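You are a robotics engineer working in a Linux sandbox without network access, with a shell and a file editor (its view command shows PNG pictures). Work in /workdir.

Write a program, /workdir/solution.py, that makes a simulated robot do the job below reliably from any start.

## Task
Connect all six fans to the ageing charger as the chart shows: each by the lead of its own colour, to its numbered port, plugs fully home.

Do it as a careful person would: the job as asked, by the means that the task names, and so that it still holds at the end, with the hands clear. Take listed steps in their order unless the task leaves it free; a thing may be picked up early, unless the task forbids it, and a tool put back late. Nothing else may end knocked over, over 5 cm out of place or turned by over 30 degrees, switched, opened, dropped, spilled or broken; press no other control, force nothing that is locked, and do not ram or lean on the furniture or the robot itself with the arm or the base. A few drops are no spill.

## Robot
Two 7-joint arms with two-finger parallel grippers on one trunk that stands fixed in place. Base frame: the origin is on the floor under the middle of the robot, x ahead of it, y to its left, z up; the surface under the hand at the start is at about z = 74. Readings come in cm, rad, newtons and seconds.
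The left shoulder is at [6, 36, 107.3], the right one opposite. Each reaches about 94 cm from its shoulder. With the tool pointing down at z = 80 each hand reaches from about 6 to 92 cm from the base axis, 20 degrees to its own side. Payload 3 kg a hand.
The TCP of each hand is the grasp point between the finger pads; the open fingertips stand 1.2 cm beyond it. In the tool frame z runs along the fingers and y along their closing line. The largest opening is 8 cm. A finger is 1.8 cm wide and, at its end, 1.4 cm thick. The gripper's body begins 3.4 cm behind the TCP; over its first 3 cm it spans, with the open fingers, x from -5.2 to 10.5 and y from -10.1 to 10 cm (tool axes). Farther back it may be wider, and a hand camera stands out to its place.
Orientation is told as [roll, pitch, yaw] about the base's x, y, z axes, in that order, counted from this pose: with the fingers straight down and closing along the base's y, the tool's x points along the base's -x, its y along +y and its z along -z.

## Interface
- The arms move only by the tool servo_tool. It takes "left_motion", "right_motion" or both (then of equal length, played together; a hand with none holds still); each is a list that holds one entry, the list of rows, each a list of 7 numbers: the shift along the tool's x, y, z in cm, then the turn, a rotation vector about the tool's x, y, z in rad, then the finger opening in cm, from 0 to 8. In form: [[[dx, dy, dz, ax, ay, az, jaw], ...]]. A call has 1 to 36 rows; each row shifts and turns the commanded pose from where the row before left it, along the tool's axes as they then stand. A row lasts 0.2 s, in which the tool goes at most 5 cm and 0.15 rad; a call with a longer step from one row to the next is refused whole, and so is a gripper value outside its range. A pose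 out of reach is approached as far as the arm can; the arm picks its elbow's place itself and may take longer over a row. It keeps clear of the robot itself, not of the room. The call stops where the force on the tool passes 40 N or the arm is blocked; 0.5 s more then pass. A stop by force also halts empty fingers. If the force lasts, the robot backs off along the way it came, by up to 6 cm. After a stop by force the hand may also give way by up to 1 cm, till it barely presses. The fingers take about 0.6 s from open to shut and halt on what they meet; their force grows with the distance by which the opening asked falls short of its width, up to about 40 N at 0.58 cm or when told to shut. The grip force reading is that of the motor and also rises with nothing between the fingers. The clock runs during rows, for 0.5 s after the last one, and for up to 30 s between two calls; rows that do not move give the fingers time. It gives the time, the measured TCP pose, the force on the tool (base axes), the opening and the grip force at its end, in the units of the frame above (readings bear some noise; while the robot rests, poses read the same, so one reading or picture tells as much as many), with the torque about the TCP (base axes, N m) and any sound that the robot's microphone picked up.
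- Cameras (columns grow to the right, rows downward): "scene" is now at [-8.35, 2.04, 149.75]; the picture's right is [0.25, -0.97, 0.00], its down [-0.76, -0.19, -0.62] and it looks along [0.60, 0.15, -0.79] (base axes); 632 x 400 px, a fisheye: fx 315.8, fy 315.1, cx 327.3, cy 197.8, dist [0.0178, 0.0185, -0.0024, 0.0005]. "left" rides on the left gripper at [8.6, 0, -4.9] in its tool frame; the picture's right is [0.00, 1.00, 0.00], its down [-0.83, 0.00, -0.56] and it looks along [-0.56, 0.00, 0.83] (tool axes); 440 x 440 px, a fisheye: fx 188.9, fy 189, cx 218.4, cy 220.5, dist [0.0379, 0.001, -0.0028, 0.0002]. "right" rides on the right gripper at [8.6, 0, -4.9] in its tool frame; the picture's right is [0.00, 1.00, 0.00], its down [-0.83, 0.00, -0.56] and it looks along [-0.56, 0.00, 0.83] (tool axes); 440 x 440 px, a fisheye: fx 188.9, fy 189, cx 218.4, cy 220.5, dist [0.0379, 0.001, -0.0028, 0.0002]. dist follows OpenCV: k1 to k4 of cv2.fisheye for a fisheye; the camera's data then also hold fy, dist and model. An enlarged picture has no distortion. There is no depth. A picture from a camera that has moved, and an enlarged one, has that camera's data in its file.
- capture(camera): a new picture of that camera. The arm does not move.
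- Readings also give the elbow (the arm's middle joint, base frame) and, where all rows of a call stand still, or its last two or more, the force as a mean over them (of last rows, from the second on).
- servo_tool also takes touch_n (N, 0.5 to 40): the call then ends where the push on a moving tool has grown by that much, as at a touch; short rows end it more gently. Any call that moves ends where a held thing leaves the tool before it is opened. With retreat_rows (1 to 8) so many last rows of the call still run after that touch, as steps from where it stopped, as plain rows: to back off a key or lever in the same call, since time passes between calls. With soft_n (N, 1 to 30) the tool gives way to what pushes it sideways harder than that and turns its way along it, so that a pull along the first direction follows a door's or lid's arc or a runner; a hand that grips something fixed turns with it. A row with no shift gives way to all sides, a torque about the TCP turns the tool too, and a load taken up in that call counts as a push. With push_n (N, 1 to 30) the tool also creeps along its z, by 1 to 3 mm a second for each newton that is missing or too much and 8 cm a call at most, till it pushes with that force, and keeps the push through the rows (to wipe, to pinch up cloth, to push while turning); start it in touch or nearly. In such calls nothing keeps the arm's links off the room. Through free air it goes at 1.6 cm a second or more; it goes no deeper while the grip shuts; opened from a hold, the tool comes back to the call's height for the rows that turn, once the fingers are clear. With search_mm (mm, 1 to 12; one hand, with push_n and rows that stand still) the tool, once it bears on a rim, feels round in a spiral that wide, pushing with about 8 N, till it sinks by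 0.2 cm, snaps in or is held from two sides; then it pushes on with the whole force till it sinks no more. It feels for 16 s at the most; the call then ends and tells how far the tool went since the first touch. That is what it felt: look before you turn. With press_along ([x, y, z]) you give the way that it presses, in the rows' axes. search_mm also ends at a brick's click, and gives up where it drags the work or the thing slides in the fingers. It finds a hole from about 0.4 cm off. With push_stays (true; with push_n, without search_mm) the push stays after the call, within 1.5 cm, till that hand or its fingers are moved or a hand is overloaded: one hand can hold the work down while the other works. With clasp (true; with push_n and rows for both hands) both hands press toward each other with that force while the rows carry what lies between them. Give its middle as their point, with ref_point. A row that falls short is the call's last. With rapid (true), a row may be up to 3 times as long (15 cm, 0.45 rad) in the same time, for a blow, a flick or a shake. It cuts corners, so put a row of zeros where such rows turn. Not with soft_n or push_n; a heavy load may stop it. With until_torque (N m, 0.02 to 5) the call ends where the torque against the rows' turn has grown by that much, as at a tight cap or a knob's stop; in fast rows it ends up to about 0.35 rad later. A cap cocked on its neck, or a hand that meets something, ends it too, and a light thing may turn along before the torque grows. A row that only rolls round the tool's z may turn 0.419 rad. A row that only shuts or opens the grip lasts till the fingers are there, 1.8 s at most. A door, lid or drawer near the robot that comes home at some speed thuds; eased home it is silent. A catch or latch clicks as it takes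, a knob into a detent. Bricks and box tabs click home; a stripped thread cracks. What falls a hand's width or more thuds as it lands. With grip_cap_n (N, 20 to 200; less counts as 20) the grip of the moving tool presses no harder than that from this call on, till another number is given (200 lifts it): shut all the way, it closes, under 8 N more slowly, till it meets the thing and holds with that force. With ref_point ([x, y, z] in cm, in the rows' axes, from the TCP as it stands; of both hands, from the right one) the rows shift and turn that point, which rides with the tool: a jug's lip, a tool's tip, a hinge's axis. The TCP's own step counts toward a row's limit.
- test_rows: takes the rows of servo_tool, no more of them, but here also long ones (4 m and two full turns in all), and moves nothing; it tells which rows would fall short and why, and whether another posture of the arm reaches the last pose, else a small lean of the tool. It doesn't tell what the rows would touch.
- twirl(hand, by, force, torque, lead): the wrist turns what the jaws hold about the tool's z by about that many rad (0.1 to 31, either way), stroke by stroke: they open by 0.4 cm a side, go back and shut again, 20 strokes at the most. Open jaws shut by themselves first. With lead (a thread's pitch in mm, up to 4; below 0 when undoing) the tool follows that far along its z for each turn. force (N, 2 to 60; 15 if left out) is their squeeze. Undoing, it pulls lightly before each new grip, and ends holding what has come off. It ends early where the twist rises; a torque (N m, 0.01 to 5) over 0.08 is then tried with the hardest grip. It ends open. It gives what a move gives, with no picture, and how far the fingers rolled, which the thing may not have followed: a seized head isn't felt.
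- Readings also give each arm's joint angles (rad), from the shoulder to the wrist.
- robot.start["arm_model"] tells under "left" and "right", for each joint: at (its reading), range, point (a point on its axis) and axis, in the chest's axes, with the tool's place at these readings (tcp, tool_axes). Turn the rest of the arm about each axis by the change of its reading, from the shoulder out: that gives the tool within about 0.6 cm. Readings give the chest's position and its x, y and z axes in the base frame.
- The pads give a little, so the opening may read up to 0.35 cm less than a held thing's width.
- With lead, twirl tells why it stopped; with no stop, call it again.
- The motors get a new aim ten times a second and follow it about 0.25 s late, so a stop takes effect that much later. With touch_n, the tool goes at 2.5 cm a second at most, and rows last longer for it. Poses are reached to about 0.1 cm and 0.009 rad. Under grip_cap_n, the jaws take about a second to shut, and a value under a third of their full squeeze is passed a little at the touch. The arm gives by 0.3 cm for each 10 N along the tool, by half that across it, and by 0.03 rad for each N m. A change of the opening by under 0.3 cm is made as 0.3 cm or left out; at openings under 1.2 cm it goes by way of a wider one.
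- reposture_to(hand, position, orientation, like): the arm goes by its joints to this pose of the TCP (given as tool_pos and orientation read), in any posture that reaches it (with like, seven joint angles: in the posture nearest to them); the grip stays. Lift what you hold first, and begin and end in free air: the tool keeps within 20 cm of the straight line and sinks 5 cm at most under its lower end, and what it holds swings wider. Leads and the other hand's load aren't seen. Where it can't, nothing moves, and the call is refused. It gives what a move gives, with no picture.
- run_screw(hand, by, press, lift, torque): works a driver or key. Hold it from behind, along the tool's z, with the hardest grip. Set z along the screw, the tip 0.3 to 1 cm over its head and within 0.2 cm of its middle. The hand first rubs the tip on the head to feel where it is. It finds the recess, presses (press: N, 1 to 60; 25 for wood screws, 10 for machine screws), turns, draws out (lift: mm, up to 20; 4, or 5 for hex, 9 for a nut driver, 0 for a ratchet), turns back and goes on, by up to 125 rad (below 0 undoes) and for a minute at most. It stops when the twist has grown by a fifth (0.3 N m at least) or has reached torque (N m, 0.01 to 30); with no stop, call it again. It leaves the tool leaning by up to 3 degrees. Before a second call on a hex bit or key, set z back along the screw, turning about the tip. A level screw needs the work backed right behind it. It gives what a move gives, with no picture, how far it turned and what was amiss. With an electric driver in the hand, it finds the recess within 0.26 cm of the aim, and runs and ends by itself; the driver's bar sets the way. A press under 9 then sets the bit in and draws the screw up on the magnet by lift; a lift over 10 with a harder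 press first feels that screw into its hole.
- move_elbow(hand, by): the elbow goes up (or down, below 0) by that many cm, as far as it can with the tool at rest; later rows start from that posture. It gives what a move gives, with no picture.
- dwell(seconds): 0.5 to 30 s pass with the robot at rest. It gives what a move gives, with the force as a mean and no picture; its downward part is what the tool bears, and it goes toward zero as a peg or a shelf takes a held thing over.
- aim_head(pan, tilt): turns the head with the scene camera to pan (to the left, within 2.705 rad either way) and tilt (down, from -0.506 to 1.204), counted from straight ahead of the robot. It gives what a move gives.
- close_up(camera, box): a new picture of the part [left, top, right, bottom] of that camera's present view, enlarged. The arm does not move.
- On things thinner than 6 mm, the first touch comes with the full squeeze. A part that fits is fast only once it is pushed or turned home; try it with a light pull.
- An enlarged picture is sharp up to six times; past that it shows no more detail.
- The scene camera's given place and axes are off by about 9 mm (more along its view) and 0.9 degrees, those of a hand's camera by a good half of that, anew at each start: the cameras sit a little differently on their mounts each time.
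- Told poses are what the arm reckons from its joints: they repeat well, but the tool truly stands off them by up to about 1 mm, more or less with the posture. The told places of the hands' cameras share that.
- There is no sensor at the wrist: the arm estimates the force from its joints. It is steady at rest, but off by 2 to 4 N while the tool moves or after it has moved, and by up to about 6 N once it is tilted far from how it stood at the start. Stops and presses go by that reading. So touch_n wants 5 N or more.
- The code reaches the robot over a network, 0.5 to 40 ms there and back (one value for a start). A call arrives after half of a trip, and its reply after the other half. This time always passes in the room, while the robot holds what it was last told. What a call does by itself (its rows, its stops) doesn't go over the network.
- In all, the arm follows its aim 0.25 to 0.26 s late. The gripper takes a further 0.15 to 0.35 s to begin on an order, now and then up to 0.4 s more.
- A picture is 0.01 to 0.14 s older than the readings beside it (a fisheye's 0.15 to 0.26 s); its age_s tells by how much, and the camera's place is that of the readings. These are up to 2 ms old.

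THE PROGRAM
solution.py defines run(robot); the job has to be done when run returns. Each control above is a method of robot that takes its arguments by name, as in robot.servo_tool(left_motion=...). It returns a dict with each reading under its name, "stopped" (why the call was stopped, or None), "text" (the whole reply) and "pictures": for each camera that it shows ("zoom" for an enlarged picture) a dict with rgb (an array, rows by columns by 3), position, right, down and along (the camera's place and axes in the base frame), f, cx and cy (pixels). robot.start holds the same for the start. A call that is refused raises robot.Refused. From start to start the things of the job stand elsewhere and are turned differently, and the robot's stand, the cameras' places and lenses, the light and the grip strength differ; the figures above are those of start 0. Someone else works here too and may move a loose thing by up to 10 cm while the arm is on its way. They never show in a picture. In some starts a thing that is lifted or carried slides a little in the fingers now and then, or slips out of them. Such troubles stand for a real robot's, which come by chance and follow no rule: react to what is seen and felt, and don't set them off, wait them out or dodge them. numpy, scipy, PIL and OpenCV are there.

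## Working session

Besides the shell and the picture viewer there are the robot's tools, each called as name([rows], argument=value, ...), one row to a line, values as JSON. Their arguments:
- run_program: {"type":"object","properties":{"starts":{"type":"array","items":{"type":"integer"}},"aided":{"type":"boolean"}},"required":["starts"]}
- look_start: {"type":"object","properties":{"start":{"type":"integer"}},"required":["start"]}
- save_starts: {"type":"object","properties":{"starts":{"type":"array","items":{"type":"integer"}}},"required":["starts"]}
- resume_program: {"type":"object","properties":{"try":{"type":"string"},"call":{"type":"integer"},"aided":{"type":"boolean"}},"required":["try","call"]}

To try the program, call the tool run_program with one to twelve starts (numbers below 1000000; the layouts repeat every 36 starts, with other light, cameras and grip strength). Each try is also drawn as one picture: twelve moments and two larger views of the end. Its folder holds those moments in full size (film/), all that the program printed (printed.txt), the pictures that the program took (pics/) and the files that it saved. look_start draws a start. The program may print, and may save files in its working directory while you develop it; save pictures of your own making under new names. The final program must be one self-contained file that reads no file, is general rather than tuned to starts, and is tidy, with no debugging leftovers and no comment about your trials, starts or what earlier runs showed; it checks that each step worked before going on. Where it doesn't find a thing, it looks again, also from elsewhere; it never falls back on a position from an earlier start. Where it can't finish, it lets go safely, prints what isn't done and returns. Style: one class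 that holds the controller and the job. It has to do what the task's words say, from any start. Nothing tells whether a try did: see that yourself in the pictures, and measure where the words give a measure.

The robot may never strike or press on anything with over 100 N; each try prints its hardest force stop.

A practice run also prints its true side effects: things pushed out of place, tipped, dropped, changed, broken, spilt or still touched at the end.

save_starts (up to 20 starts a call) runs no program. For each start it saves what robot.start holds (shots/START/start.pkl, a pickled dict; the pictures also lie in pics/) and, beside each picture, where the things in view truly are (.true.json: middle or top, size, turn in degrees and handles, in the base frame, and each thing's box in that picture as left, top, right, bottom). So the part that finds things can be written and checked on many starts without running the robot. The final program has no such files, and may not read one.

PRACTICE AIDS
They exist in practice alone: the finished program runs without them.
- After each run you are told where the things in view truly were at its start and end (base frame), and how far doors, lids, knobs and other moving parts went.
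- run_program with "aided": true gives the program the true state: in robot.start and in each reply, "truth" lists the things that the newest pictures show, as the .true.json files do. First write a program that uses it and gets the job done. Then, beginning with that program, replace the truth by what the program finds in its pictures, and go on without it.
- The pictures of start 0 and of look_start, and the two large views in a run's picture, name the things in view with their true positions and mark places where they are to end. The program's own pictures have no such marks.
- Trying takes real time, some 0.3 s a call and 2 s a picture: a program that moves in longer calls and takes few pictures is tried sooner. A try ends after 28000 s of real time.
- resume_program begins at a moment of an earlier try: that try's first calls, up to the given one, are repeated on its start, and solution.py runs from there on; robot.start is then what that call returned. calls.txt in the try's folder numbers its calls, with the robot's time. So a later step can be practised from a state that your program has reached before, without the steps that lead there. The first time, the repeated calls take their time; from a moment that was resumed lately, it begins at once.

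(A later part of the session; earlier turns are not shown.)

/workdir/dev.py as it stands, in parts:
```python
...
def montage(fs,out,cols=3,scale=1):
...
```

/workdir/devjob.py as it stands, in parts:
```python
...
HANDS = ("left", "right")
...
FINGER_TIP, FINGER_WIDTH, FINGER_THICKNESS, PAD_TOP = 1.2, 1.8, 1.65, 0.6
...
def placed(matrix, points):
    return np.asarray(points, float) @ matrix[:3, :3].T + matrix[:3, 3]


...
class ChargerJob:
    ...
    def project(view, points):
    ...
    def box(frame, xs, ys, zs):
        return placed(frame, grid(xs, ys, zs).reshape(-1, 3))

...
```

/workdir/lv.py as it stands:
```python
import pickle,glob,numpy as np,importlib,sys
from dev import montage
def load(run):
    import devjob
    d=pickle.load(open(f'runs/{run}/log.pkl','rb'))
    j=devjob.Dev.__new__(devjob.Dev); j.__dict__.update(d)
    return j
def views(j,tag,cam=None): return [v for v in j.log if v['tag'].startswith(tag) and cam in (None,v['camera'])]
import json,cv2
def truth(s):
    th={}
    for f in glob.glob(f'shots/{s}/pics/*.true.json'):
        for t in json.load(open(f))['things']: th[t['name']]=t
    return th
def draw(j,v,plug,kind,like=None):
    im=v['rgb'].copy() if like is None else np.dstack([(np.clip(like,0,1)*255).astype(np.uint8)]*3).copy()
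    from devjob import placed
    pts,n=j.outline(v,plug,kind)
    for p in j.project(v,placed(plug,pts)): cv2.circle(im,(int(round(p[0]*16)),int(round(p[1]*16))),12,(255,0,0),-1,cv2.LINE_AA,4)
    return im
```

```bash
cd /workdir; cat src/40_fit.py; cat build.sh devtail.py t3.py t6.py t7.py mkres.py brief.py mv.py; ls runs | tail -20
```

```text
    # ---------------------------------------------------------------- a plug's exact pose

    @staticmethod
    def shells(kind):
        """Points on the plug's rounded body, on its sleeve, and round the cable that leaves it."""
        half = np.array(PLUG_SIZE[kind]) / 2
        ways = grid(*[np.linspace(0, 1, 4)] * 3).reshape(-1, 3)
        ways = ways[ways.max(1) == 1]
        corner = half - ROUNDING + ROUNDING * ways / np.linalg.norm(ways, axis=1, keepdims=True)
        body = np.concatenate([corner * signs for signs in itertools.product((1, -1), repeat=3)])
        ring = np.array([[0, np.cos(turn), np.sin(turn)] for turn in np.linspace(0, 2 * np.pi, 24, endpoint=False)])
        sleeve, cable = (np.concatenate([ring * radius - [half[0] + back, 0, 0] for back, radius in ends])
                         for ends in (((0, 0.3), (0.8, 0.24)), ((0.75, 0.27), (3, 0.7))))
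        return body, sleeve, cable

    def outline(self, view, plug, kind):
        """Points of the plug, in its own axes, that lie on its outline in a view, and the outline's normals."""
        shells = self.shells(kind)
        pixels = [self.project(view, placed(plug, shell)).astype(np.float32) for shell in shells]
        hulls = [cv2.convexHull(spots, returnPoints=False)[:, 0] for spots in pixels]
        points, normals = [], []
        for part, count in ((0, 80), (1, 24)):
            ring = np.append(hulls[part], hulls[part][0])
            edges = np.diff(pixels[part][ring], axis=0)
            run = np.append(0, np.cumsum(np.linalg.norm(edges, axis=1)))
            for at in np.linspace(0, run[-1], count, endpoint=False):
                point = [np.interp(at, run, axis) for axis in shells[part][ring].T]
                spot = tuple(float(np.interp(at, run, axis)) for axis in pixels[part][ring].T)
                if all(cv2.pointPolygonTest(pixels[other][hulls[other]], spot, True) < -3 for other in range(3) if other != part):
                    edge = edges[np.searchsorted(run, at, "right") - 1]
                    points.append(point)
                    normals.append(np.array([edge[1], -edge[0]]) / np.linalg.norm(edge))
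        return np.array(points), np.array(normals)

    def likeness(self, view, plug, key):
        """How much each pixel looks like the plug that is near this pose; None if nothing there has its colour."""
        colour, kind = key
        bright, tint = self.tints(view)
        pixels = self.project(view, self.box(plug, *(np.linspace(-0.45, 0.45, 7) * size for size in PLUG_SIZE[kind])))[None]
        brights, tints = self.sample(bright, pixels)[0], self.sample(tint, pixels)[0]
        if colour == "white":
            own = (np.linalg.norm(tints, axis=1) < 0.22) & (brights > 0.75 * np.percentile(brights, 85))
        else:
            own = self.hue_match(tints, 3.0, colour) > 0.5
        if own.mean() < 0.15:
            return None
        level, usual = np.median(brights[own]), np.median(tints[own], 0)
        if colour == "white":
            return np.exp(-((tint - usual) ** 2).sum(2) / 0.2 ** 2) * np.clip((bright / level - 0.42) / 0.45, 0, 1)
        strength = np.linalg.norm(usual)
        along = tint @ usual / strength
        across = np.maximum((tint ** 2).sum(2) - along ** 2, 0)
        return (np.exp(-across / (0.1 + 0.08 * strength) ** 2) * np.clip((along / strength - 0.3) / 0.5, 0, 1)
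                * np.clip(bright / level / 0.3, 0, 1)).astype(np.float32)

    def edges(self, view, like, plug, kind, reach, hidden):
        """Pairs points of the plug's outline with the edges that the view shows within reach of them."""
        points, normals = self.outline(view, plug, kind)
        shown = ~hidden(placed(plug, points)) if hidden else np.ones(len(points), bool)
        points, normals = points[shown], normals[shown]
        pixels = self.project(view, placed(plug, points))
        scale = view["f"] / placed(inverse(view["pose"]), plug[:3, 3])[2]
        steps = np.arange(-reach * scale - 3, reach * scale + 3, 0.25)
        lines = pixels[:, None] + normals[:, None] * steps[:, None]
        slope = np.linalg.norm(ndimage.gaussian_filter1d(self.sample(view["rgb"].astype(np.float32), lines), 4, axis=1, order=1), axis=2)
        inside = self.sample(like, lines)
        fall = np.nan_to_num(np.clip(inside[:, :-24] - inside[:, 24:], 0, 1))
        score = slope[:, 12:-12] * np.minimum(fall, 0.5) * np.exp(-(steps[12:-12] / scale / reach) ** 2)
        rows, best = np.arange(len(points)), score.argmax(1)
        clear = fall[rows, best] > 0.15
        return points[clear], normals[clear] / scale, lines[rows, best + 12][clear], len(points)

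    def fit_plug(self, views, likes, plug, kind, trust, hidden=None, pivot=0.0):
        """Fits the plug's outline to the views; returns its pose and the share of the outline that is borne out."""
        def moved(values):
            return plug @ pose(x=pivot) @ pose(*values) @ pose(x=-pivot)

        def gaps(values):
            return np.concatenate([((self.project(view, placed(moved(values), points)) - pixels) * normals).sum(1)
                                   for view, (points, normals, pixels, _) in zip(views, found)])

        def misses(values):
            scaled = gaps(values) / (reach / 4)
            return np.append(np.sign(scaled) * np.sqrt(np.log1p(scaled ** 2)), values / trust)

        values = np.zeros(6)
        for reach in (0.4, 0.3, 0.2, 0.12, 0.08):
            found = [self.edges(view, like, moved(values), kind, reach, hidden) for view, like in zip(views, likes)]
            values = least_squares(misses, values, x_scale="jac", ftol=1e-4).x
        return moved(values), (np.abs(gaps(values)) < 0.04).sum() / max(1, sum(count for *_, count in found))

    def rough_fit(self, views, guess, key):
        """Shifts a plug's pose, along the first view's ray and sideways, to where all views show its colour."""
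        core = grid(*(np.linspace(-0.45, 0.45, 5) * size for size in PLUG_SIZE[key[1]])).reshape(-1, 3)
        masks = [np.interp(self.loose_mask(view, key[0]), [0, 0.4, 1], [-1.5, 0.8, 1]).astype(np.float32) for view in views]

        def likeliest(guesses):
            points = np.array([placed(guess, core) for guess in guesses])
            score = sum(self.seen_at(view, points, mask).mean(1) for view, mask in zip(views, masks))
            return guesses[(score - 0.4 * np.abs(np.array(guesses)[:, 2, 0])).argmax()]

        for rises in (np.arange(-0.15, 9, 0.25), np.arange(-0.45, 0.46, 0.15)):
            ray = views[0]["pose"][:3, 3] - guess[:3, 3]
            guess = likeliest([pose(*ray / ray[2] * rise + guess[:3, 3], *angles(guess) + [0, pitch, 0])
                               for rise in rises for pitch in (0, 0.25, -0.25, 0.5, -0.5)])
            guess = likeliest([pose(*placed(levelled(guess, guess[2, 3] - TABLE_Z), [x, y, 0]), *angles(guess) + [0, 0, yaw])
                               for x in (0, 0.25, -0.25, 0.5, -0.5, 1, -1) for y in (0, 0.2, -0.2, 0.4, -0.4)
                               for yaw in (0, 0.15, -0.15, 0.3, -0.3)])
        return guess

    def fit_lying(self, views, rough, key):
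        """The pose of a loose plug from several views, and the share of its outline that they bear out."""
        best = rough, 0.0
        for roll in (0, 0.8, -0.8, 1.5):
            guess = self.rough_fit(views, rough @ pose(roll=roll), key)
            likes = [self.likeness(view, guess, key) for view in views]
            if any(like is None for like in likes):
                continue
            for view, like in zip(views, likes):
                like[~np.isin(self.labels(view, guess, key), [BARE, ITSELF, COLOURS.index(key[0])])] = np.nan
            plug, share = self.fit_plug(views, likes, guess, key[1], np.array([1, 1, 1, 0.3, 0.3, 0.3]))
            if share > best[1] + 0.05:
                best = plug @ pose(roll=np.pi * (plug[2, 2] < 0)), share
            if best[1] > 0.9:
                break
        return best
#!/bin/bash
# build.sh [tail]  -> job.py (always) and solution.py (job.py + dev tail + tail)
cd /workdir; cat src/*.py > job.py; cat job.py devtail.py > devjob.py; cat devjob.py $1 > solution.py


import pickle, time, zlib, base64, copy
np.set_printoptions(precision=3, suppress=True, linewidth=200)


class Dev(ChargerJob):
    def __init__(self, robot):
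        super().__init__(robot)
        self.calls = 0
        self.begin(robot)

    def begin(self, robot):
        self.robot, self.state = robot, robot.start
        self.log, self.snaps, self.tag = [], {}, ""
        self.out = open("notes.txt", "w")

    @classmethod
    def resumed(cls, robot, blob):
        job = cls.__new__(cls)
        job.__dict__.update(pickle.loads(zlib.decompress(base64.b64decode(blob))))
        job.begin(robot)
        return job

    def snap(self):
        data = {k: v for k, v in self.__dict__.items() if k not in ("robot", "note", "out", "log", "snaps", "state", "survey")}
        data["lens"] = {h: dict(l, rgb=np.zeros_like(l["rgb"])) for h, l in self.lens.items()}
        self.snaps[self.calls] = base64.b64encode(zlib.compress(pickle.dumps(data))).decode()

    def call(self, control, **arguments):
        self.calls += 1
        stopped = super().call(control, **arguments)
        if self.state.get("heard") and "snap" not in str(self.state["heard"]):
            self.note("heard", self.state["heard"])
        if stopped:
            self.note("stopped", stopped[:18], "LIMIT" if "limit" in stopped else "touch" if "as much" in stopped else stopped[18:150], arguments.get("touch_n"))
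            if "blocked" in stopped and self.active:
                self.note("joints", self.state[self.active + "_joint angles"], self.state[self.active + "_elbow"])
        return stopped

    def note(self, *items):
        if items[0] == "keep":
            return self.log[-1].update(items[1])
        if items[0] == "=====":
            self.tag = " ".join(items[1])
            items += (self.state["left_elbow"][2], self.state["right_elbow"][2])
            self.snap()
        self.out.write(" ".join(map(str, [f"{self.state['t']:.0f} #{self.calls}", *[round(float(i), 3) if isinstance(i, (float, np.floating)) else i for i in items]])) + '\n')
        self.out.flush()

    def as_view(self, camera, picture):
        view = super().as_view(camera, picture)
        self.calls += 1
        self.log.append(dict(view, tag=self.tag, bench=self.bench, t=self.state["t"], call=self.calls, width=self.state.get(camera + "_grip_width")))
        return view

    def dump(self):
        data = {k: v for k, v in self.__dict__.items() if k not in ("robot", "note", "out")}
        pickle.dump(data, open("log.pkl", "wb"))


def run(robot):
    job = Dev(robot)
    t0 = time.time()
    try:
        job.tag = "survey"
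        job.run()
        job.tag = "end"
        job.close_up("scene", job.box(job.bench, [-30, 5], [-36, 36], [0]), job.capture("scene"))
        print("seated", len(job.seated), "attempts", sum(job.attempts.values()), "real", round(time.time() - t0))
    finally:
        job.dump()


def run(robot):
    job = Dev.resumed(robot, BLOB)
    hand = "left"
    job.aim[hand] = job.hand_pose(hand)
    job.jaw[hand] = job.state["left_grip_width"]
    try:
        job.let_go(hand)
    finally:
        job.dump()


def run(robot):
    job = Dev.resumed(robot, BLOB)
    job.survey = lambda: True
    t0 = time.time()
    try:
        job.run()
        job.tag = "end"
        job.close_up("scene", job.box(job.bench, [-30, 5], [-36, 36], [0]), job.capture("scene"))
        print("seated", len(job.seated), "attempts", sum(job.attempts.values()), "real", round(time.time() - t0))
    finally:
        del job.survey
        job.dump()
# mkres.py run call tail : build a resume program
import sys,pickle,subprocess,glob
run,call,tail=sys.argv[1],int(sys.argv[2]),sys.argv[3]
d=pickle.load(open(f'runs/{run}/log.pkl','rb'))
print(sorted(d['snaps']))
open('tmp/tail.py','w').write(f'\nBLOB = "{d["snaps"][call]}"\n'+open(tail).read())
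subprocess.run(['./build.sh','tmp/tail.py'])
# brief.py run : one line per attempt
import sys,re,glob
ALL='-a' in sys.argv
def show(cur):
    t=' '.join(cur)
    if t and (ALL or re.search(r'FAIL|\+|lay|\[|seat|NOMOUTH|down',t) or not t.endswith('ok')): print(t)
for run in [a for a in sys.argv[1:] if a!='-a']:
    if '_' not in run: run=sorted(glob.glob(f'runs/*_start{run}'))[-1][5:]
    print('##',run); cur=[]
    def num(t): return [float(x) for x in re.findall(r"-?\d+\.\d*(?:e-?\d+)?",t)]
    def f(t,idx,d=2):
        v=num(t); return ' '.join(f"{v[i]:.{d}f}" for i in idx if i<len(v))
    for l in open(f'runs/{run}/notes.txt'):
        w=l.split()
        if len(w)<3 or not w[1].startswith('#'): continue
        k=w[2]; rest=' '.join(w[3:]).replace('np.float64','').replace('np.','')
        if k=='=====':
            show(cur)
            cur=[w[1],re.sub(r"[(),'\d.]",'',rest).strip().replace('narrow','N').replace('wide','W')]
        elif k=='inspect': cur.append(f"{w[5][0].upper()} s{f(rest,[0])} @{f(rest,[1,2,3],1)} rpy {f(rest,[4,5,6],1)}")
        elif k=='grip': cur.append(f"| g {f(rest,[0,1,2],1)}{'' if 'True' in rest else ' INDIRECT'}"+(f" skew{f(rest,[6],1)}" if len(num(rest))>6 and abs(num(rest)[6])>.1 else ''))
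        elif k=='entry': cur+=[] if rest=='None' else [f"entry {f(rest,[0,1],1)}"]
        elif k=='down': cur+=[f"down {f(rest,[3,4,5])}"] if max(abs(x) for x in num(rest)[3:])>0.12 else []
        elif k=='took': cur.append(f"w{f(rest,[0])}")
        elif k=='held': cur.append(f"| h s{f(rest,[0])} {f(rest,[2,4])} rpy {f(rest,[5,6,7])}")
        elif k=='mouth': cur+=['NOMOUTH'] if rest=='None' else []
        elif k=='push': cur.append((f"{f(rest,[2])}{' snap' if 'snap' in rest else ''}]" if cur[-1].startswith('[press') and not cur[-1].endswith(']') else f"| p {f(rest,[0,2])} {f(rest,[1],0)}N "+('ok' if 'snap' in rest else 'FAIL')))
        elif k=='pressing': cur.append(f"[press {w[3][2:5]}{w[4][1]}")
        elif k=='step': pass
        elif k=='pads': cur+=[f'[PADS {f(rest,[0,1])}]'] if max(num(rest)[:2])>0.03 else []
        elif k=='unhook': cur+=[f'unhook{f(rest,[0],1)}'] if abs(num(rest)[0])>0.1 else []
        elif k=='press': cur.append(f"[press {w[3][2:5]}{w[4][1]} {f(rest,[0])}{' snap' if 'snap' in rest else ''}]")
        elif k=='harder': cur.append('+')
        elif k=='anchor': cur.append(f"anchor {f(rest,[0,1,2],0)}{' tangled' if 'True' in rest else ''}")
        elif k=='lay': cur.append(f"| lay {f(rest,[0,1,3],1)}")
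        elif k=='seat':
            v=num(rest)
            if v[0]<0.7 or abs(v[1])>0.14 or max(abs(v[5]),abs(v[6]))>0.125: cur.append(f"\n     {w[1]} seat {w[3][2:-2]} {w[4][1]} s{f(rest,[0,1,2,3,5,6])}")
        elif k in('calibrate','fans'): pass
        else: cur.append(f"[{w[1]} {k} {rest[:70]}]".replace('stopped stopped in','stop'))
    show(cur)
# mv.py run size cols call,call,... | tagprefix[:slice]
import sys,pickle,numpy as np,cv2,glob,os
from PIL import Image
run,size,cols,sel=sys.argv[1],int(sys.argv[2]),int(sys.argv[3]),sys.argv[4]
if '_' not in run: run=sorted(glob.glob(f'runs/*_start{run}'))[-1][5:]
calls=[l.split() for l in open(f'runs/{run}/calls.txt')]
pics=sorted(glob.glob(f'runs/{run}/pics/*.png'),key=lambda f:int(os.path.basename(f).split('_')[0]))
pics=[f for f in pics if not os.path.basename(f).startswith('000')]
shots=[int(c[0]) for c in calls if c[3] in('close_up','capture')]
by=dict(zip(shots[-len(pics):],pics))
want=[]
for s in sel.split(','):
    if '-' in s: a,b=map(int,s.split('-')); want+=[c for c in by if a<=c<=b]
    else: want.append(max(c for c in by if c<=int(s)))
ims=[]
for c in want:
    im=np.array(Image.open(by[c]).convert('RGB')); k=size/max(im.shape[:2])
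    im=cv2.resize(im,None,fx=k,fy=k,interpolation=cv2.INTER_AREA if k<1 else cv2.INTER_CUBIC)
    cv2.putText(im,str(c),(4,14),0,0.5,(255,255,0),1,cv2.LINE_AA); ims.append(im)
from dev import montage
montage(ims,'tmp/m.png',cols=cols); print(run,want,len(shots),len(pics))
027_start10
027_start11
027_start12
027_start14
027_start16
027_start17
028_start11
028_start14
028_start16
028_start17
029_start36
029_start37
029_start39
029_start46
029_start48
029_start49
030_start46
031_start46
032_start46
033_start48
```

```bash
cd /workdir; python3 brief.py 032_start46 | cut -c1-420 | head -40; cat tmp/p1.py; python3 mv.py 032_start46 330 4 290-316
```

```text
## 032_start46
#272 green W L s0.99 @-4.1 4.8 0.4 rpy 0.0 0.0 1.2 | g 5.2 -4.0 0.1 INDIRECT skew-1.1 anchor -18 -4 18 entry 0.0 1.0 w0.19 | lay -13.3 8.1 1.1 [PADS 0.93 0.00] [PADS 0.91 0.00] [PADS 0.80 0.00] [PADS 0.60 0.00] [#323 heard thud]
#331 green W
#371 blue W L s0.94 @-5.8 22.0 0.4 rpy -0.0 0.0 -0.4 | g 0.9 -1.8 0.1 skew0.1 entry -0.5 0.0 w1.52 unhook-2.8 | h s0.97 2.06 -0.91 rpy -0.00 -0.00 -0.05 | lay -7.5 22.7 -0.3
#400 blue W L s0.86 @-2.6 22.9 0.3 rpy -0.3 0.0 0.3 | g 4.3 -5.0 0.1 INDIRECT anchor -20 15 18 entry 0.0 1.0 w0.19 unhook-1.3 | lay -12.5 28.6 0.5
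#428 blue W L s0.99 @-6.2 29.5 0.8 rpy 1.6 0.0 -0.5 | g 2.0 -0.5 0.1 INDIRECT anchor -22 20 18 tangled entry -0.5 0.5 [#443 stop row 2 ( LIMIT None]
#447 blue W L s1.00 @-6.2 29.5 0.8 rpy -1.6 0.0 -0.5 | g 2.1 -1.8 0.1 INDIRECT anchor -22 20 18 tangled entry 0.0 0.0 [#464 stop row 9 ( touch 7] w0.78 unhook-1.7 | lay -8.6 38.9 0.5
#472 pink W R s0.95 @-3.7 -30.6 0.4 rpy -0.1 -0.0 -0.0 | g 3.7 -4.0 0.1 INDIRECT anchor -22 -35 18 entry 1.0 -1.0 [#492 stop row 7 ( touch 7] down -0.07 -0.00 0.20 w0.15 unhook-4.5 | lay -11.2 -27.5 0.5 [#495 stop row 10 (right hand): the held thing left the tool; the comm]
#500 pink W R s0.89 @-5.4 -29.7 0.8 rpy -0.0 0.3 -0.1 | g 2.0 -0.5 0.7 INDIRECT anchor -23 -35 18 entry -0.0 -1.5 w1.49 | lay -9.1 -24.3 0.6 [#525 stop row 9 ( touch 7]
#529 pink W R s0.99 @-7.9 -23.7 1.0 rpy -0.0 0.4 0.9 | g 2.3 -1.8 1.5 INDIRECT skew-0.2 anchor -24 -33 18 entry 0.0 0.0 w1.49 | lay -11.0 -14.1 0.9
#556 pink W R s1.00 @-9.8 -12.5 1.0 rpy -0.2 0.3 1.2 | g 2.3 -1.2 0.9 INDIRECT skew-0.2 anchor -18 -28 18 w1.49 | lay -13.7 -11.1 1.2 [#573 stop row 9 ( touch 7] [PADS 0.62 0.00]
#598 green W L s0.94 @-24.9 31.5 0.9 rpy 0.9 -0.1 2.5 | g 3.2 -0.5 0.2 INDIRECT skew0.6 anchor -24 14 18 tangled w0.78 | lay -24.9 38.8 1.2 [#616 fell short left [-3.674 -1.655 4.03 ] [ 0.012 -0.058 1.128] [ 0.7 -0.7 0.5]]
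#620 green W [#622 fell short left [-4.639 -2.123 0.159] [ 0.093 -0.059 1.458] [ 0.3 -1.9 0.6]] [#625 fell short left [-4.05 0.237 0.12 ] [ 0.092 -0.057 1.441] [ 0.7 -0.5 0.3]] [#628 fell short left [ 5.176 -2.551 -0.765] [ 0.092 -0.057 1.441] [-0.1 -0.2 0.3] [#631 fell short left [-3.197 9.835 0.075] [ 0.092 -0.057 1.441] [ 0.4 -1.3 -0.1]] L s1.00 @-25.0 36.4 0.7 rpy -1.5 -0.2 2.2 | g 2.8 -0.5 0.2 INDIRECT [#634 fel
#647 blue W [#649 fell short left [-25.777 -0.426 -0.404] [ 0.1 -0.084 1.443] [-0.7 -0.9 0.1]] [#652 fell short left [-27.274 0.545 -0.253] [ 0.1 -0.084 1.443] [-0.7 -1. 0.1]] [#655 fell short left [-18.142 -2.253 -1.17 ] [ 0.1 -0.084 1.443] [-0.7 -0.9 0.1]] [#658 fell short left [-26.565 10.123 -0.324] [ 0.1 -0.084 1.443] [-0.7 -0.9 0.1]] L s1.00 @-5.6 39.0 0.5 rpy 0.0 0.3 0.7 | g 0.9 -1.8 0.7 skew0.1 [#661 fell sho
#666 pink W [#668 fell short left [ -5.81 -16.71 -16.72] [-0.009 -0.097 1.463] [-1.4 -1.6 -0.] R s1.00 @-13.0 -10.1 1.0 rpy -0.2 0.3 1.5 | g -0.0 -1.8 1.0 w1.58 | h s1.00 1.67 -0.75 rpy -0.19 0.00 0.02 | p -0.73 -0.73 14N FAIL | h s0.62 1.39 -0.76 rpy -0.18 -0.01 0.01 | lay -13.1 -11.5 1.5
#699 pink W R s0.99 @-12.7 -9.5 0.9 rpy -0.2 0.3 1.6 | g 2.0 -0.5 0.7 INDIRECT anchor -8 -26 18 w1.52 | lay -15.7 -10.2 1.2 [PADS 0.88 0.00] [#726 fell short left [-28.213 20.805 -1.899] [ 0.091 -0.086 1.454] [-0.1 -1.2 0.] [#729 fell short left [-28.213 12.805 -1.899] [ 0.091 -0.086 1.454] [ 0. -1.4 0.3] [#732 fell short left [-24.233 23.805 -2.299] [ 0.091 -0.086 1.454] [ 0. -1.4 0.4] [#735 fell short left [-24.233
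#750 yellow N R s0.85 @-1.1 21.3 4.9 rpy 0.1 -0.1 0.1
#758 green N R s0.59 @-0.9 14.4 4.9 rpy -0.2 -0.0 -0.0
#766 blue N [#769 fell short left [-28.884 9.815 1.185] [ 0.091 -0.086 1.454] [-0.2 -1.4 0.2]] [#772 fell short left [-26.796 9.815 -3.548] [ 0.091 -0.086 1.454] [-0.2 -1.3 0.2] [#775 fell short left [-20.177 7.745 0.311] [ 0.091 -0.086 1.454] [-0.2 -1.3 0.2]] [#778 fell short left [-18.533 9.186 -4.377] [ 0.091 -0.086 1.454] [-0.1 -1.2 0.1] [#781 fell short left [-20.227 7.695 0.316] [ 0.091 -0.086 1.454] [-0.2 -1.3
#789 blue N [#791 fell short left [-19.888 8.604 -6.502] [ 0.091 -0.086 1.454] [-0.1 -1.3 0.3] [#794 fell short left [-26.057 2.004 -5.883] [ 0.091 -0.086 1.454] [-0.2 -1.5 0.2] [#797 fell short left [-20.185 5.029 -6.472] [ 0.091 -0.086 1.454] [-0.3 -1.3 0.3] [#800 fell short left [-18.466 21.315 -14.938] [ 0.091 -0.086 1.454] [-0.1 -1.4 0]
#802 blue N [#804 fell short left [-19.924 8.321 -2.729] [ 0.091 -0.086 1.454] [-0.2 -1.4 0.3] [#807 fell short left [-25.894 1.921 -2.13 ] [ 0.091 -0.086 1.454] [-0.2 -1.3 0.3] [#810 fell short left [-20.122 5.511 -2.71 ] [ 0.091 -0.086 1.454] [-0.2 -1.4 0.4] [#813 fell short left [-18.466 21.315 -14.938] [ 0.091 -0.086 1.454] [-0.2 -1.4 0]
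#815 blue N [#817 fell short left [-19.852 8.886 -10.274] [ 0.091 -0.086 1.454] [-0.2 -1.3 0.] [#820 fell short left [-19.653 9.186 -10.294] [ 0.091 -0.086 1.454] [-0.3 -1.3 0.] [#823 fell short left [ -4.112 4.43 -11.854] [ 0.091 -0.086 1.454] [-0.2 -1.3 0.3] [#826 fell short left [-18.447 25.469 -10.415] [ 0.091 -0.086 1.454] [-0.3 -1.4 0] L s0.88 @-6.6 31.5 -4.8 rpy 0.8 0.3 0.8 | g 2.9 0.2 0.1 INDIRECT skew-0.3 [#
#836 green W [#838 fell short left [ -5.68 -16.8 -16.27] [-0.009 -0.098 1.454] [ 0.5 -1.8 -1.3] [#840 fell short right [ 0.306 -13.503 2.576] [ 0.019 0.018 -0.001] [ 1.2 -6.9 -1] [#843 fell short right [ 0.107 -13.403 2.595] [ 0.019 0.018 -0.001] [ 1.2 -6.9 -1] [#846 fell short right [ 9.254 -16.184 1.678] [ 0.019 0.018 -0.001] [ 1.2 -6.8 -1] [#849 fell short right [ 0.799 -3.824 2.526] [ 0.019 0.018 -0.001] [ 1.2 -6
#887 blue N [#889 fell short right [-0.12 0.58 0.86] [-0.013 0.002 0.002] [ 1.9 1.7 -1.1]] [#891 fell short left [-25.357 7.8 2.117] [ 0.084 -0.097 1.451] [-0.3 -0.4 -0.2]] [#894 fell short left [-24.659 2.12 2.057] [ 0.084 -0.097 1.451] [ 0.2 0.2 -0.9]] [#897 fell short left [-22.817 3.551 -2.66 ] [ 0.084 -0.097 1.451] [ 0.3 -0.1 0.4] [#900 fell short left [-19.186 7.51 1.518] [ 0.084 -0.097 1.451] [ 0. -0.4 0.4]] [
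#908 green W [#910 fell short left [ -4.73 -17.53 -9.01] [-0.024 -0.11 1.454] [-0.8 -1.6 0.9]] [#912 fell short right [ 0.968 -12.301 2.087] [ 0.074 0.014 -0.019] [ 1.9 -26.7 1] [#915 fell short right [ 0.868 -12.501 2.097] [ 0.074 0.014 -0.019] [ 1.9 -26.7 1] [#918 fell short right [ 10.015 -15.283 1.179] [ 0.074 0.014 -0.019] [ 1.9 -26.6 ] [#921 fell short right [ 1.56 -2.922 2.028] [ 0.074 0.014 -0.019] [ 1.8 -26.
#931 blue N [#933 fell short right [ 0.34 65.12 -12.79] [ 0.08 -0.082 -0.009] [ 3.5 -28. -0.4] [#935 fell short left [-17.957 8.145 1.023] [ 0.065 -0.056 1.494] [-2.9 27.9 -1.4] [#938 fell short left [-16.378 9.077 3.126] [ 0.065 -0.056 1.494] [-2.9 27.9 -1.3] [#941 fell short left [-16.386 21.306 -7.428] [ 0.065 -0.056 1.494] [-3. 27.8 -1.] [#945 fell short left [ -4.54 -16.73 -9.01] [-0.035 -0.063 1.499] [-2.3 27.4
#949 green W [#950 stop row 11 LIMIT None] [#952 stop row 4 ( LIMIT None] [#954 stop row 4 ( LIMIT None] [#956 stop row 3 ( LIMIT None] R s0.56 @-26.6 38.4 0.9 rpy 1.1 -0.2 2.3 | g 2.3 -1.8 0.3 INDIRECT [#958 stop row 3 ( LIMIT None] anchor -21 21 18 tangled entry 1.0 -0.0 [#960 stop row 6 ( LIMIT None]
#964 green W [#965 stop row 4 ( LIMIT None] [#967 stop row 3 ( LIMIT None] [#969 stop row 3 ( LIMIT None] [#972 fell short right [1.026 0.012 0.553] [-0.009 0.048 -0.036] [22.5 6.9 5.3]] R s0.72 @-26.6 39.1 0.7 rpy -1.6 -0.1 2.2 | g 3.5 -3.0 0.1 INDIRECT skew0.1 [#974 stop row 3 ( LIMIT None] anchor -21 22 18 tangled entry -1.5 0.0 [#976 stop row 4 ( LIMIT None]
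#980 blue N [#982 fell short right [ 0.74 -0.11 -0.72] [ 0.007 -0.012 0.014] [-0.7 0.4 0.2]] [#984 fell short left [-26.518 9.275 4.505] [ 0.012 -0.004 1.685] [ 0.1 -1.8 -0.2] [#987 fell short left [-25.771 9.708 2.923] [ 0.012 -0.004 1.685] [ 0.1 -1.8 -0.2] [#990 fell short left [-15.776 26.986 -8.635] [ 0.012 -0.004 1.685] [ 0.1 -1.8 -0] [#994 fell short left [ -3.82 -11.03 -10.15] [-0.087 0.007 1.684] [ 0.1 -1.8 -
#997 green W [#998 stop row 15 LIMIT None] [#1000 stop row 3 ( LIMIT None] [#1002 stop row 3 ( LIMIT None] [#1004 stop row 4 ( LIMIT None] R s0.62 @-26.0 38.6 2.1 rpy 1.5 -0.3 2.2 | g 5.0 -0.5 1.2 INDIRECT skew-0.3 [#1006 stop row 3 ( LIMIT None] anchor -21 21 18 tangled [#1008 stop row 3 ( LIMIT None]
#1012 blue N [#1014 fell short right [ 1.2 -0.08 -0.6 ] [ 0.011 -0.022 0.023] [ 0.6 0.8 -1.1]] [#1016 fell short left [-26.676 12.467 -3.268] [-0.02 0.056 1.833] [ 0. -0.5 0.3]] [#1019 fell short left [-25.356 12.859 2.63 ] [-0.02 0.056 1.833] [ 0. -0.6 0.3]] [#1022 fell short left [-20.753 10.092 -3.862] [-0.02 0.056 1.833] [ 0. -0.6 0.4]] [#1025 fell short left [-20.852 9.992 -3.852] [-0.02 0.056 1.833] [ 0. -0.7 0
#1048 blue N
#1060 green W R s0.93 @-26.6 38.9 0.9 rpy -1.5 -0.1 2.2 | g 4.1 -5.0 0.1 INDIRECT skew0.1 anchor -21 21 18 tangled w0.22 | lay -17.5 36.3 1.2
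#1082 blue N L s0.69 @-0.9 28.5 4.9 rpy 0.4 0.0 0.0
#1097 blue W L s1.00 @-7.1 40.2 0.6 rpy 0.0 0.2 0.9 | g 2.0 -0.5 0.4 INDIRECT anchor -16 23 18 w1.52 | lay -9.6 41.4 0.8
#1148 green W L s0.91 @-16.8 41.8 0.8 rpy -1.5 0.0 1.9 | g 2.2 -0.5 0.1 INDIRECT anchor -18 24 18 tangled w0.78 | lay -7.4 41.8 0.5
#1169 green W L s0.99 @-5.9 41.4 0.4 rpy 0.0 0.0 1.3 | g -0.0 -1.8 0.1 w1.52 | h s0.97 1.86 -1.00 rpy 0.01 -0.01 -0.04 | p -0.33 -0.14 27N FAIL [press grew 0.09 snap] [press yeln 0.08] [press yelw -0.74]
from lv import *
from devjob import *
import sys,os
def test(j,view,half,lo,hi,x0=-0.7,x1=0.6):
    tops=[j.box(view["hand"], np.arange(x0,x1,0.05), side*(half+np.arange(lo,hi,0.05)),[PAD_TOP]) for side in (1,-1)]
    rgb=j.seen_at(view,np.array(tops),cv2.blur(view["rgb"].astype(np.float32),(3,3)))
    dark=np.percentile(rgb,25,(0,1))
    return ((rgb-dark).max(2)>0.7*dark.mean()+8).mean(1),tops,dark.mean()
ims=[]
for run in sorted(os.path.basename(r) for r in glob.glob('runs/02[6-9]_*')+glob.glob('runs/031_*')):
    j=load(run)
    vs=[v for v in j.log if 'held' in v] if not run.startswith('031') else j.log
    out=[]
    for lo,hi in((0.3,0.8),(0.2,0.6),(0.15,0.5)):
        c=np.array([test(j,v,v['width']/2+0.04,lo,hi)[0] for v in vs]); out.append(np.round(c.max(0),2))
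    print(run,len(vs),*out,round(test(j,vs[0],vs[0]['width']/2,.2,.6)[2]))
    for v in vs[:1+run.startswith('031')]:
        im=v['rgb'].copy()
        for p in j.project(v,np.concatenate(test(j,v,v['width']/2+.04,.2,.6)[1]))[::3]: cv2.circle(im,tuple(int(x) for x in p),1,(255,0,0),-1)
        k=260/max(im.shape[:2]); ims.append(cv2.resize(im,None,fx=k,fy=k,interpolation=cv2.INTER_AREA))
montage(ims[-12:],'tmp/m.png',cols=6)
032_start46 [307, 310, 313, 316] 343 281
```

View /workdir/tmp/m.png

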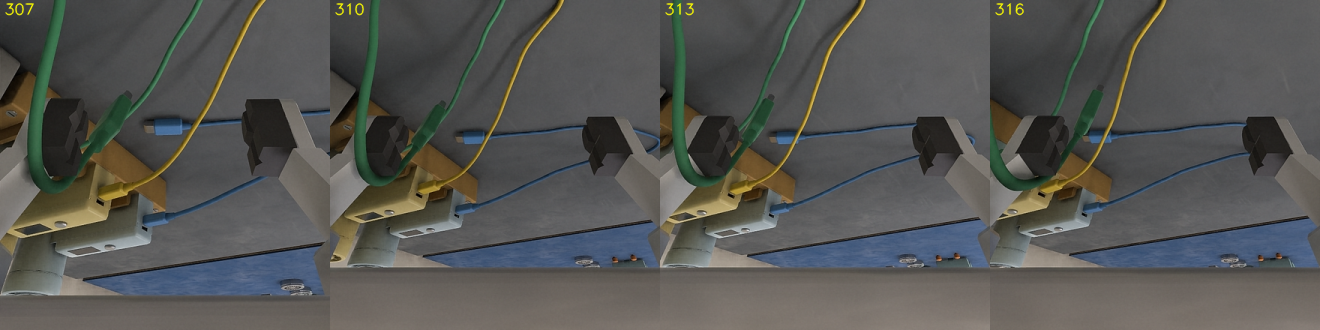

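```bash
cd /workdir; cat lv.py | head -30; cat > tmp/p2.py <<'E'
from lv import *
from devjob import *
import sys,os
j=load('032_start46')
ims=[]
for v in j.log:
    if v['call'] in (307,310,316) or 570<v['call']<582 or 715<v['call']<726:
        half=v['width']/2
        tops=[j.box(v["hand"], np.arange(-0.7,0.6,0.05), side*(half+np.arange(.2,.6,0.05)),[PAD_TOP]) for side in (1,-1)]
        im=v['rgb'].copy()
        for k,t in enumerate(tops):
            for p in j.project(v,t)[::3]: cv2.circle(im,tuple(int(x) for x in p),1,(255,0,0) if k==0 else (0,0,255),-1)
        print(v['call'],v['width'],im.shape)
        k=440/max(im.shape[:2]); ims.append(cv2.resize(im,None,fx=k,fy=k,interpolation=cv2.INTER_AREA))
montage(ims[:9],'tmp/m.png',cols=3)
E
PYTHONPATH=$PYTHONPATH:. python3 tmp/p2.py
```

```text
import pickle,glob,numpy as np,importlib,sys
from dev import montage
def load(run):
    import devjob
    d=pickle.load(open(f'runs/{run}/log.pkl','rb'))
    j=devjob.Dev.__new__(devjob.Dev); j.__dict__.update(d)
    return j
def views(j,tag,cam=None): return [v for v in j.log if v['tag'].startswith(tag) and cam in (None,v['camera'])]
import json,cv2
def truth(s):
    th={}
    for f in glob.glob(f'shots/{s}/pics/*.true.json'):
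        for t in json.load(open(f))['things']: th[t['name']]=t
    return th
def draw(j,v,plug,kind,like=None):
    im=v['rgb'].copy() if like is None else np.dstack([(np.clip(like,0,1)*255).astype(np.uint8)]*3).copy()
    from devjob import placed
    pts,n=j.outline(v,plug,kind)
    for p in j.project(v,placed(plug,pts)): cv2.circle(im,(int(round(p[0]*16)),int(round(p[1]*16))),12,(255,0,0),-1,cv2.LINE_AA,4)
    return im
307 5.42 (440, 440, 3)
310 8.0 (440, 440, 3)
316 8.0 (440, 440, 3)
577 2.39 (440, 440, 3)
580 8.0 (440, 440, 3)
720 2.42 (440, 440, 3)
723 7.97 (440, 440, 3)
```

View /workdir/tmp/m.png

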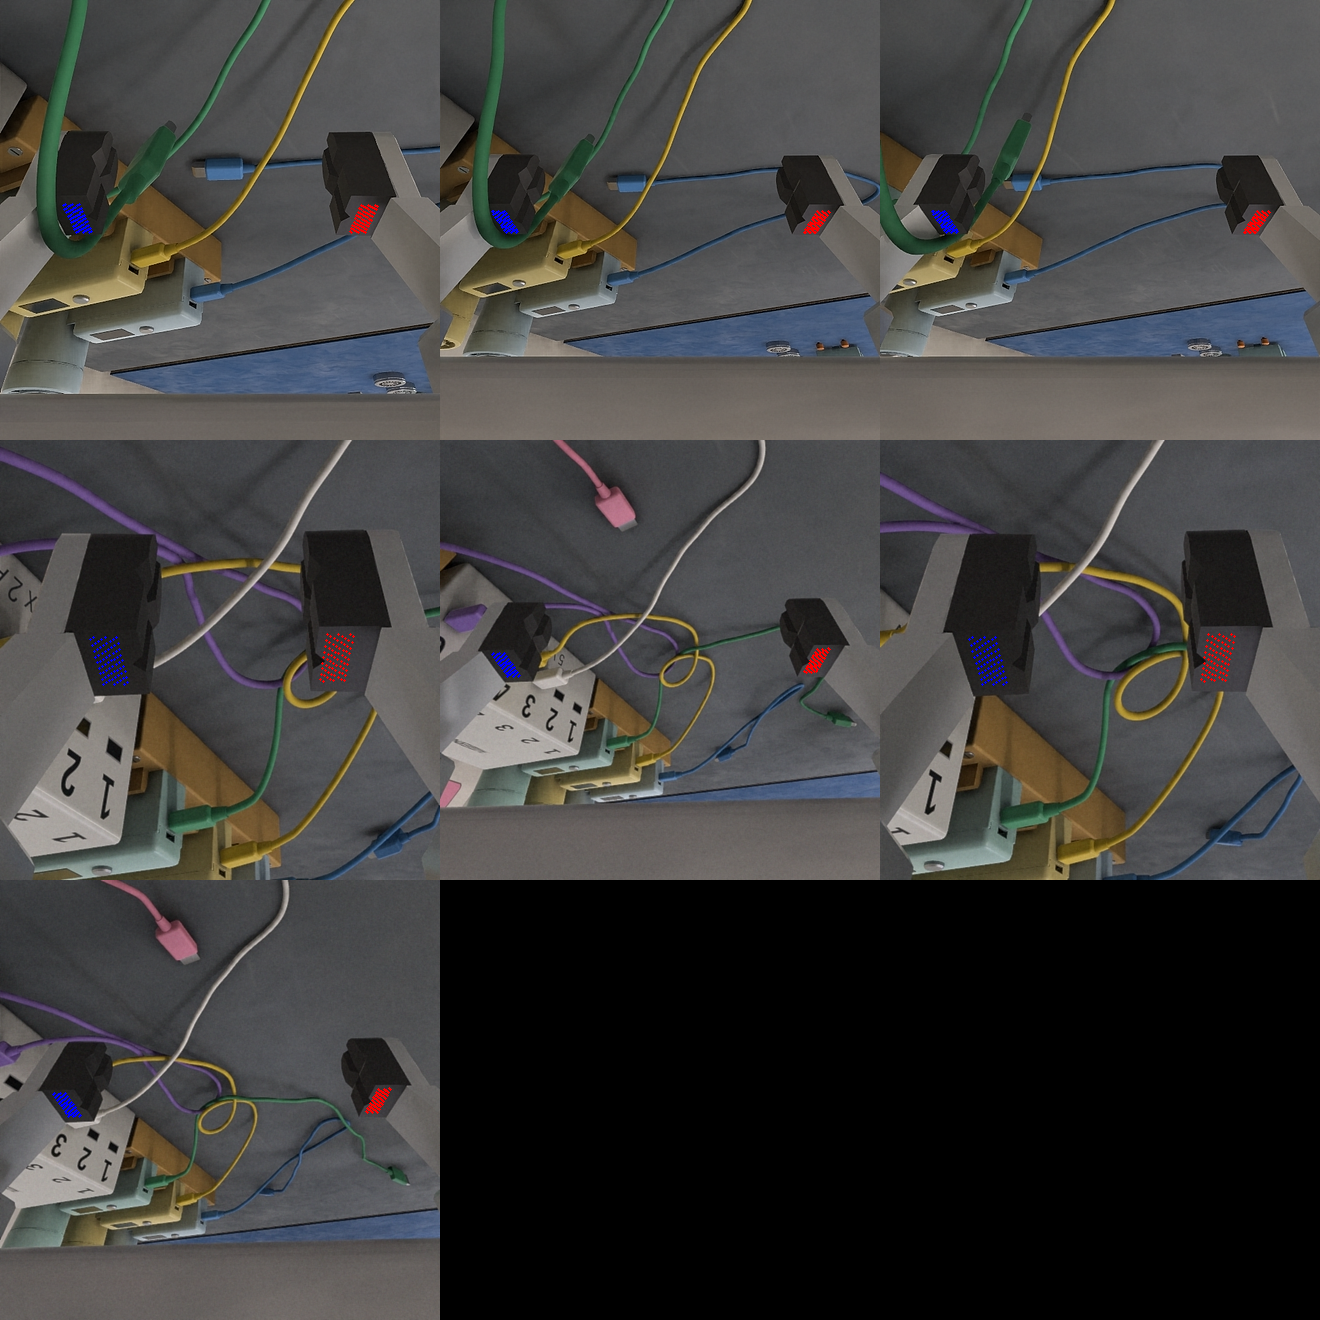

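```bash
cd /workdir; cat > tmp/p3.py <<'E'
from lv import *
from devjob import *
import sys,os
s=pickle.load(open(glob.glob('shots/*/start.pkl')[0],'rb'))
for h in HANDS: print(h, s['arm_model'][h]['range'], s['arm_model'][h]['at'], s[h+'_tool_pos'])
j=load('032_start46')
ims=[]
for v in j.log:
    if v['call'] in (307,310,316,577,580,723):
        half=v['width']/2
        im=v['rgb'].copy()
        for side in (1,-1):
            out=np.arange(0.1,2.7,0.1)
            for x,col in((-0.6,(255,0,0)),(0,(255,255,0)),(0.6,(0,255,255))):
                pts=np.stack([np.full_like(out,x),side*(half+out),np.interp(out,[1.2,2.7],[0.6,2.0])],1)
                for p in j.project(v,placed(v['hand'],pts)): cv2.circle(im,tuple(int(x) for x in p),1,col,-1)
        k=440/max(im.shape[:2]); ims.append(cv2.resize(im,None,fx=k,fy=k,interpolation=cv2.INTER_AREA))
montage(ims[:9],'tmp/m.png',cols=3)
E
PYTHONPATH=$PYTHONPATH:. python3 tmp/p3.py; grep -c "fell short" runs/02[6-9]*/notes.txt runs/033*/notes.txt; grep -h "fell short" runs/02[6-9]*/notes.txt runs/033*/notes.txt | cut -c1-150 | head -30
```

```text
left [[-2.86234, 2.86234], [-1.72788, 1.72788], [-2.86234, 2.86234], [0.10472, 3.03687], [-2.86234, 2.86234], [-0.57596, 3.12414], [-3.64774, 2.07694]] [0.52395, -0.03595, 0.08186, 2.27591, 0.00384, 0.90146, 0.60353] [48.05, 6.85, 101.11]
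right [[-2.86234, 2.86234], [-1.72788, 1.72788], [-2.86234, 2.86234], [0.10472, 3.03687], [-2.86234, 2.86234], [-0.57596, 3.12414], [-3.64774, 2.07694]] [0.04643, -0.3077, 0.07889, 2.39389, 0.02758, 1.05558, 0.10786] [50.19, -30.23, 107.41]
runs/026_start13/notes.txt:0
runs/026_start3/notes.txt:0
runs/026_start6/notes.txt:0
runs/026_start9/notes.txt:0
runs/027_start10/notes.txt:0
runs/027_start11/notes.txt:0
runs/027_start12/notes.txt:0
runs/027_start14/notes.txt:0
runs/027_start16/notes.txt:0
runs/027_start17/notes.txt:0
runs/028_start11/notes.txt:0
runs/028_start14/notes.txt:0
runs/028_start16/notes.txt:1
runs/028_start17/notes.txt:0
runs/029_start36/notes.txt:0
runs/029_start37/notes.txt:0
runs/029_start39/notes.txt:0
runs/029_start46/notes.txt:2
runs/029_start48/notes.txt:3
runs/029_start49/notes.txt:0
runs/033_start48/notes.txt:0
646 #483 fell short right [-0.478 -0.183 -0.003] [ 0.004 -0.003 -0.003] [-0.2 -0.7 -0.9]
1005 #747 fell short left [ 0.24   0.233 -0.382] [0.008 0.006 0.009] [ 1.  -1.6  0.1]
1486 #1114 fell short right [-0.239 -0.438 -0.14 ] [-0.002  0.004 -0.001] [ 0.5  1.1 -0.8]
673 #506 fell short right [ 0.103 -0.088 -0.531] [ 0.001  0.002 -0.006] [ 1.1  1.3 -0.6]
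904 #672 fell short right [ 0.17 -0.59 -0.07] [0.    0.002 0.009] [-0.4  1.7  1. ]
1109 #811 fell short right [ 0.28 -0.46  0.04] [-0.002  0.003  0.009] [0.  0.7 1. ]
```

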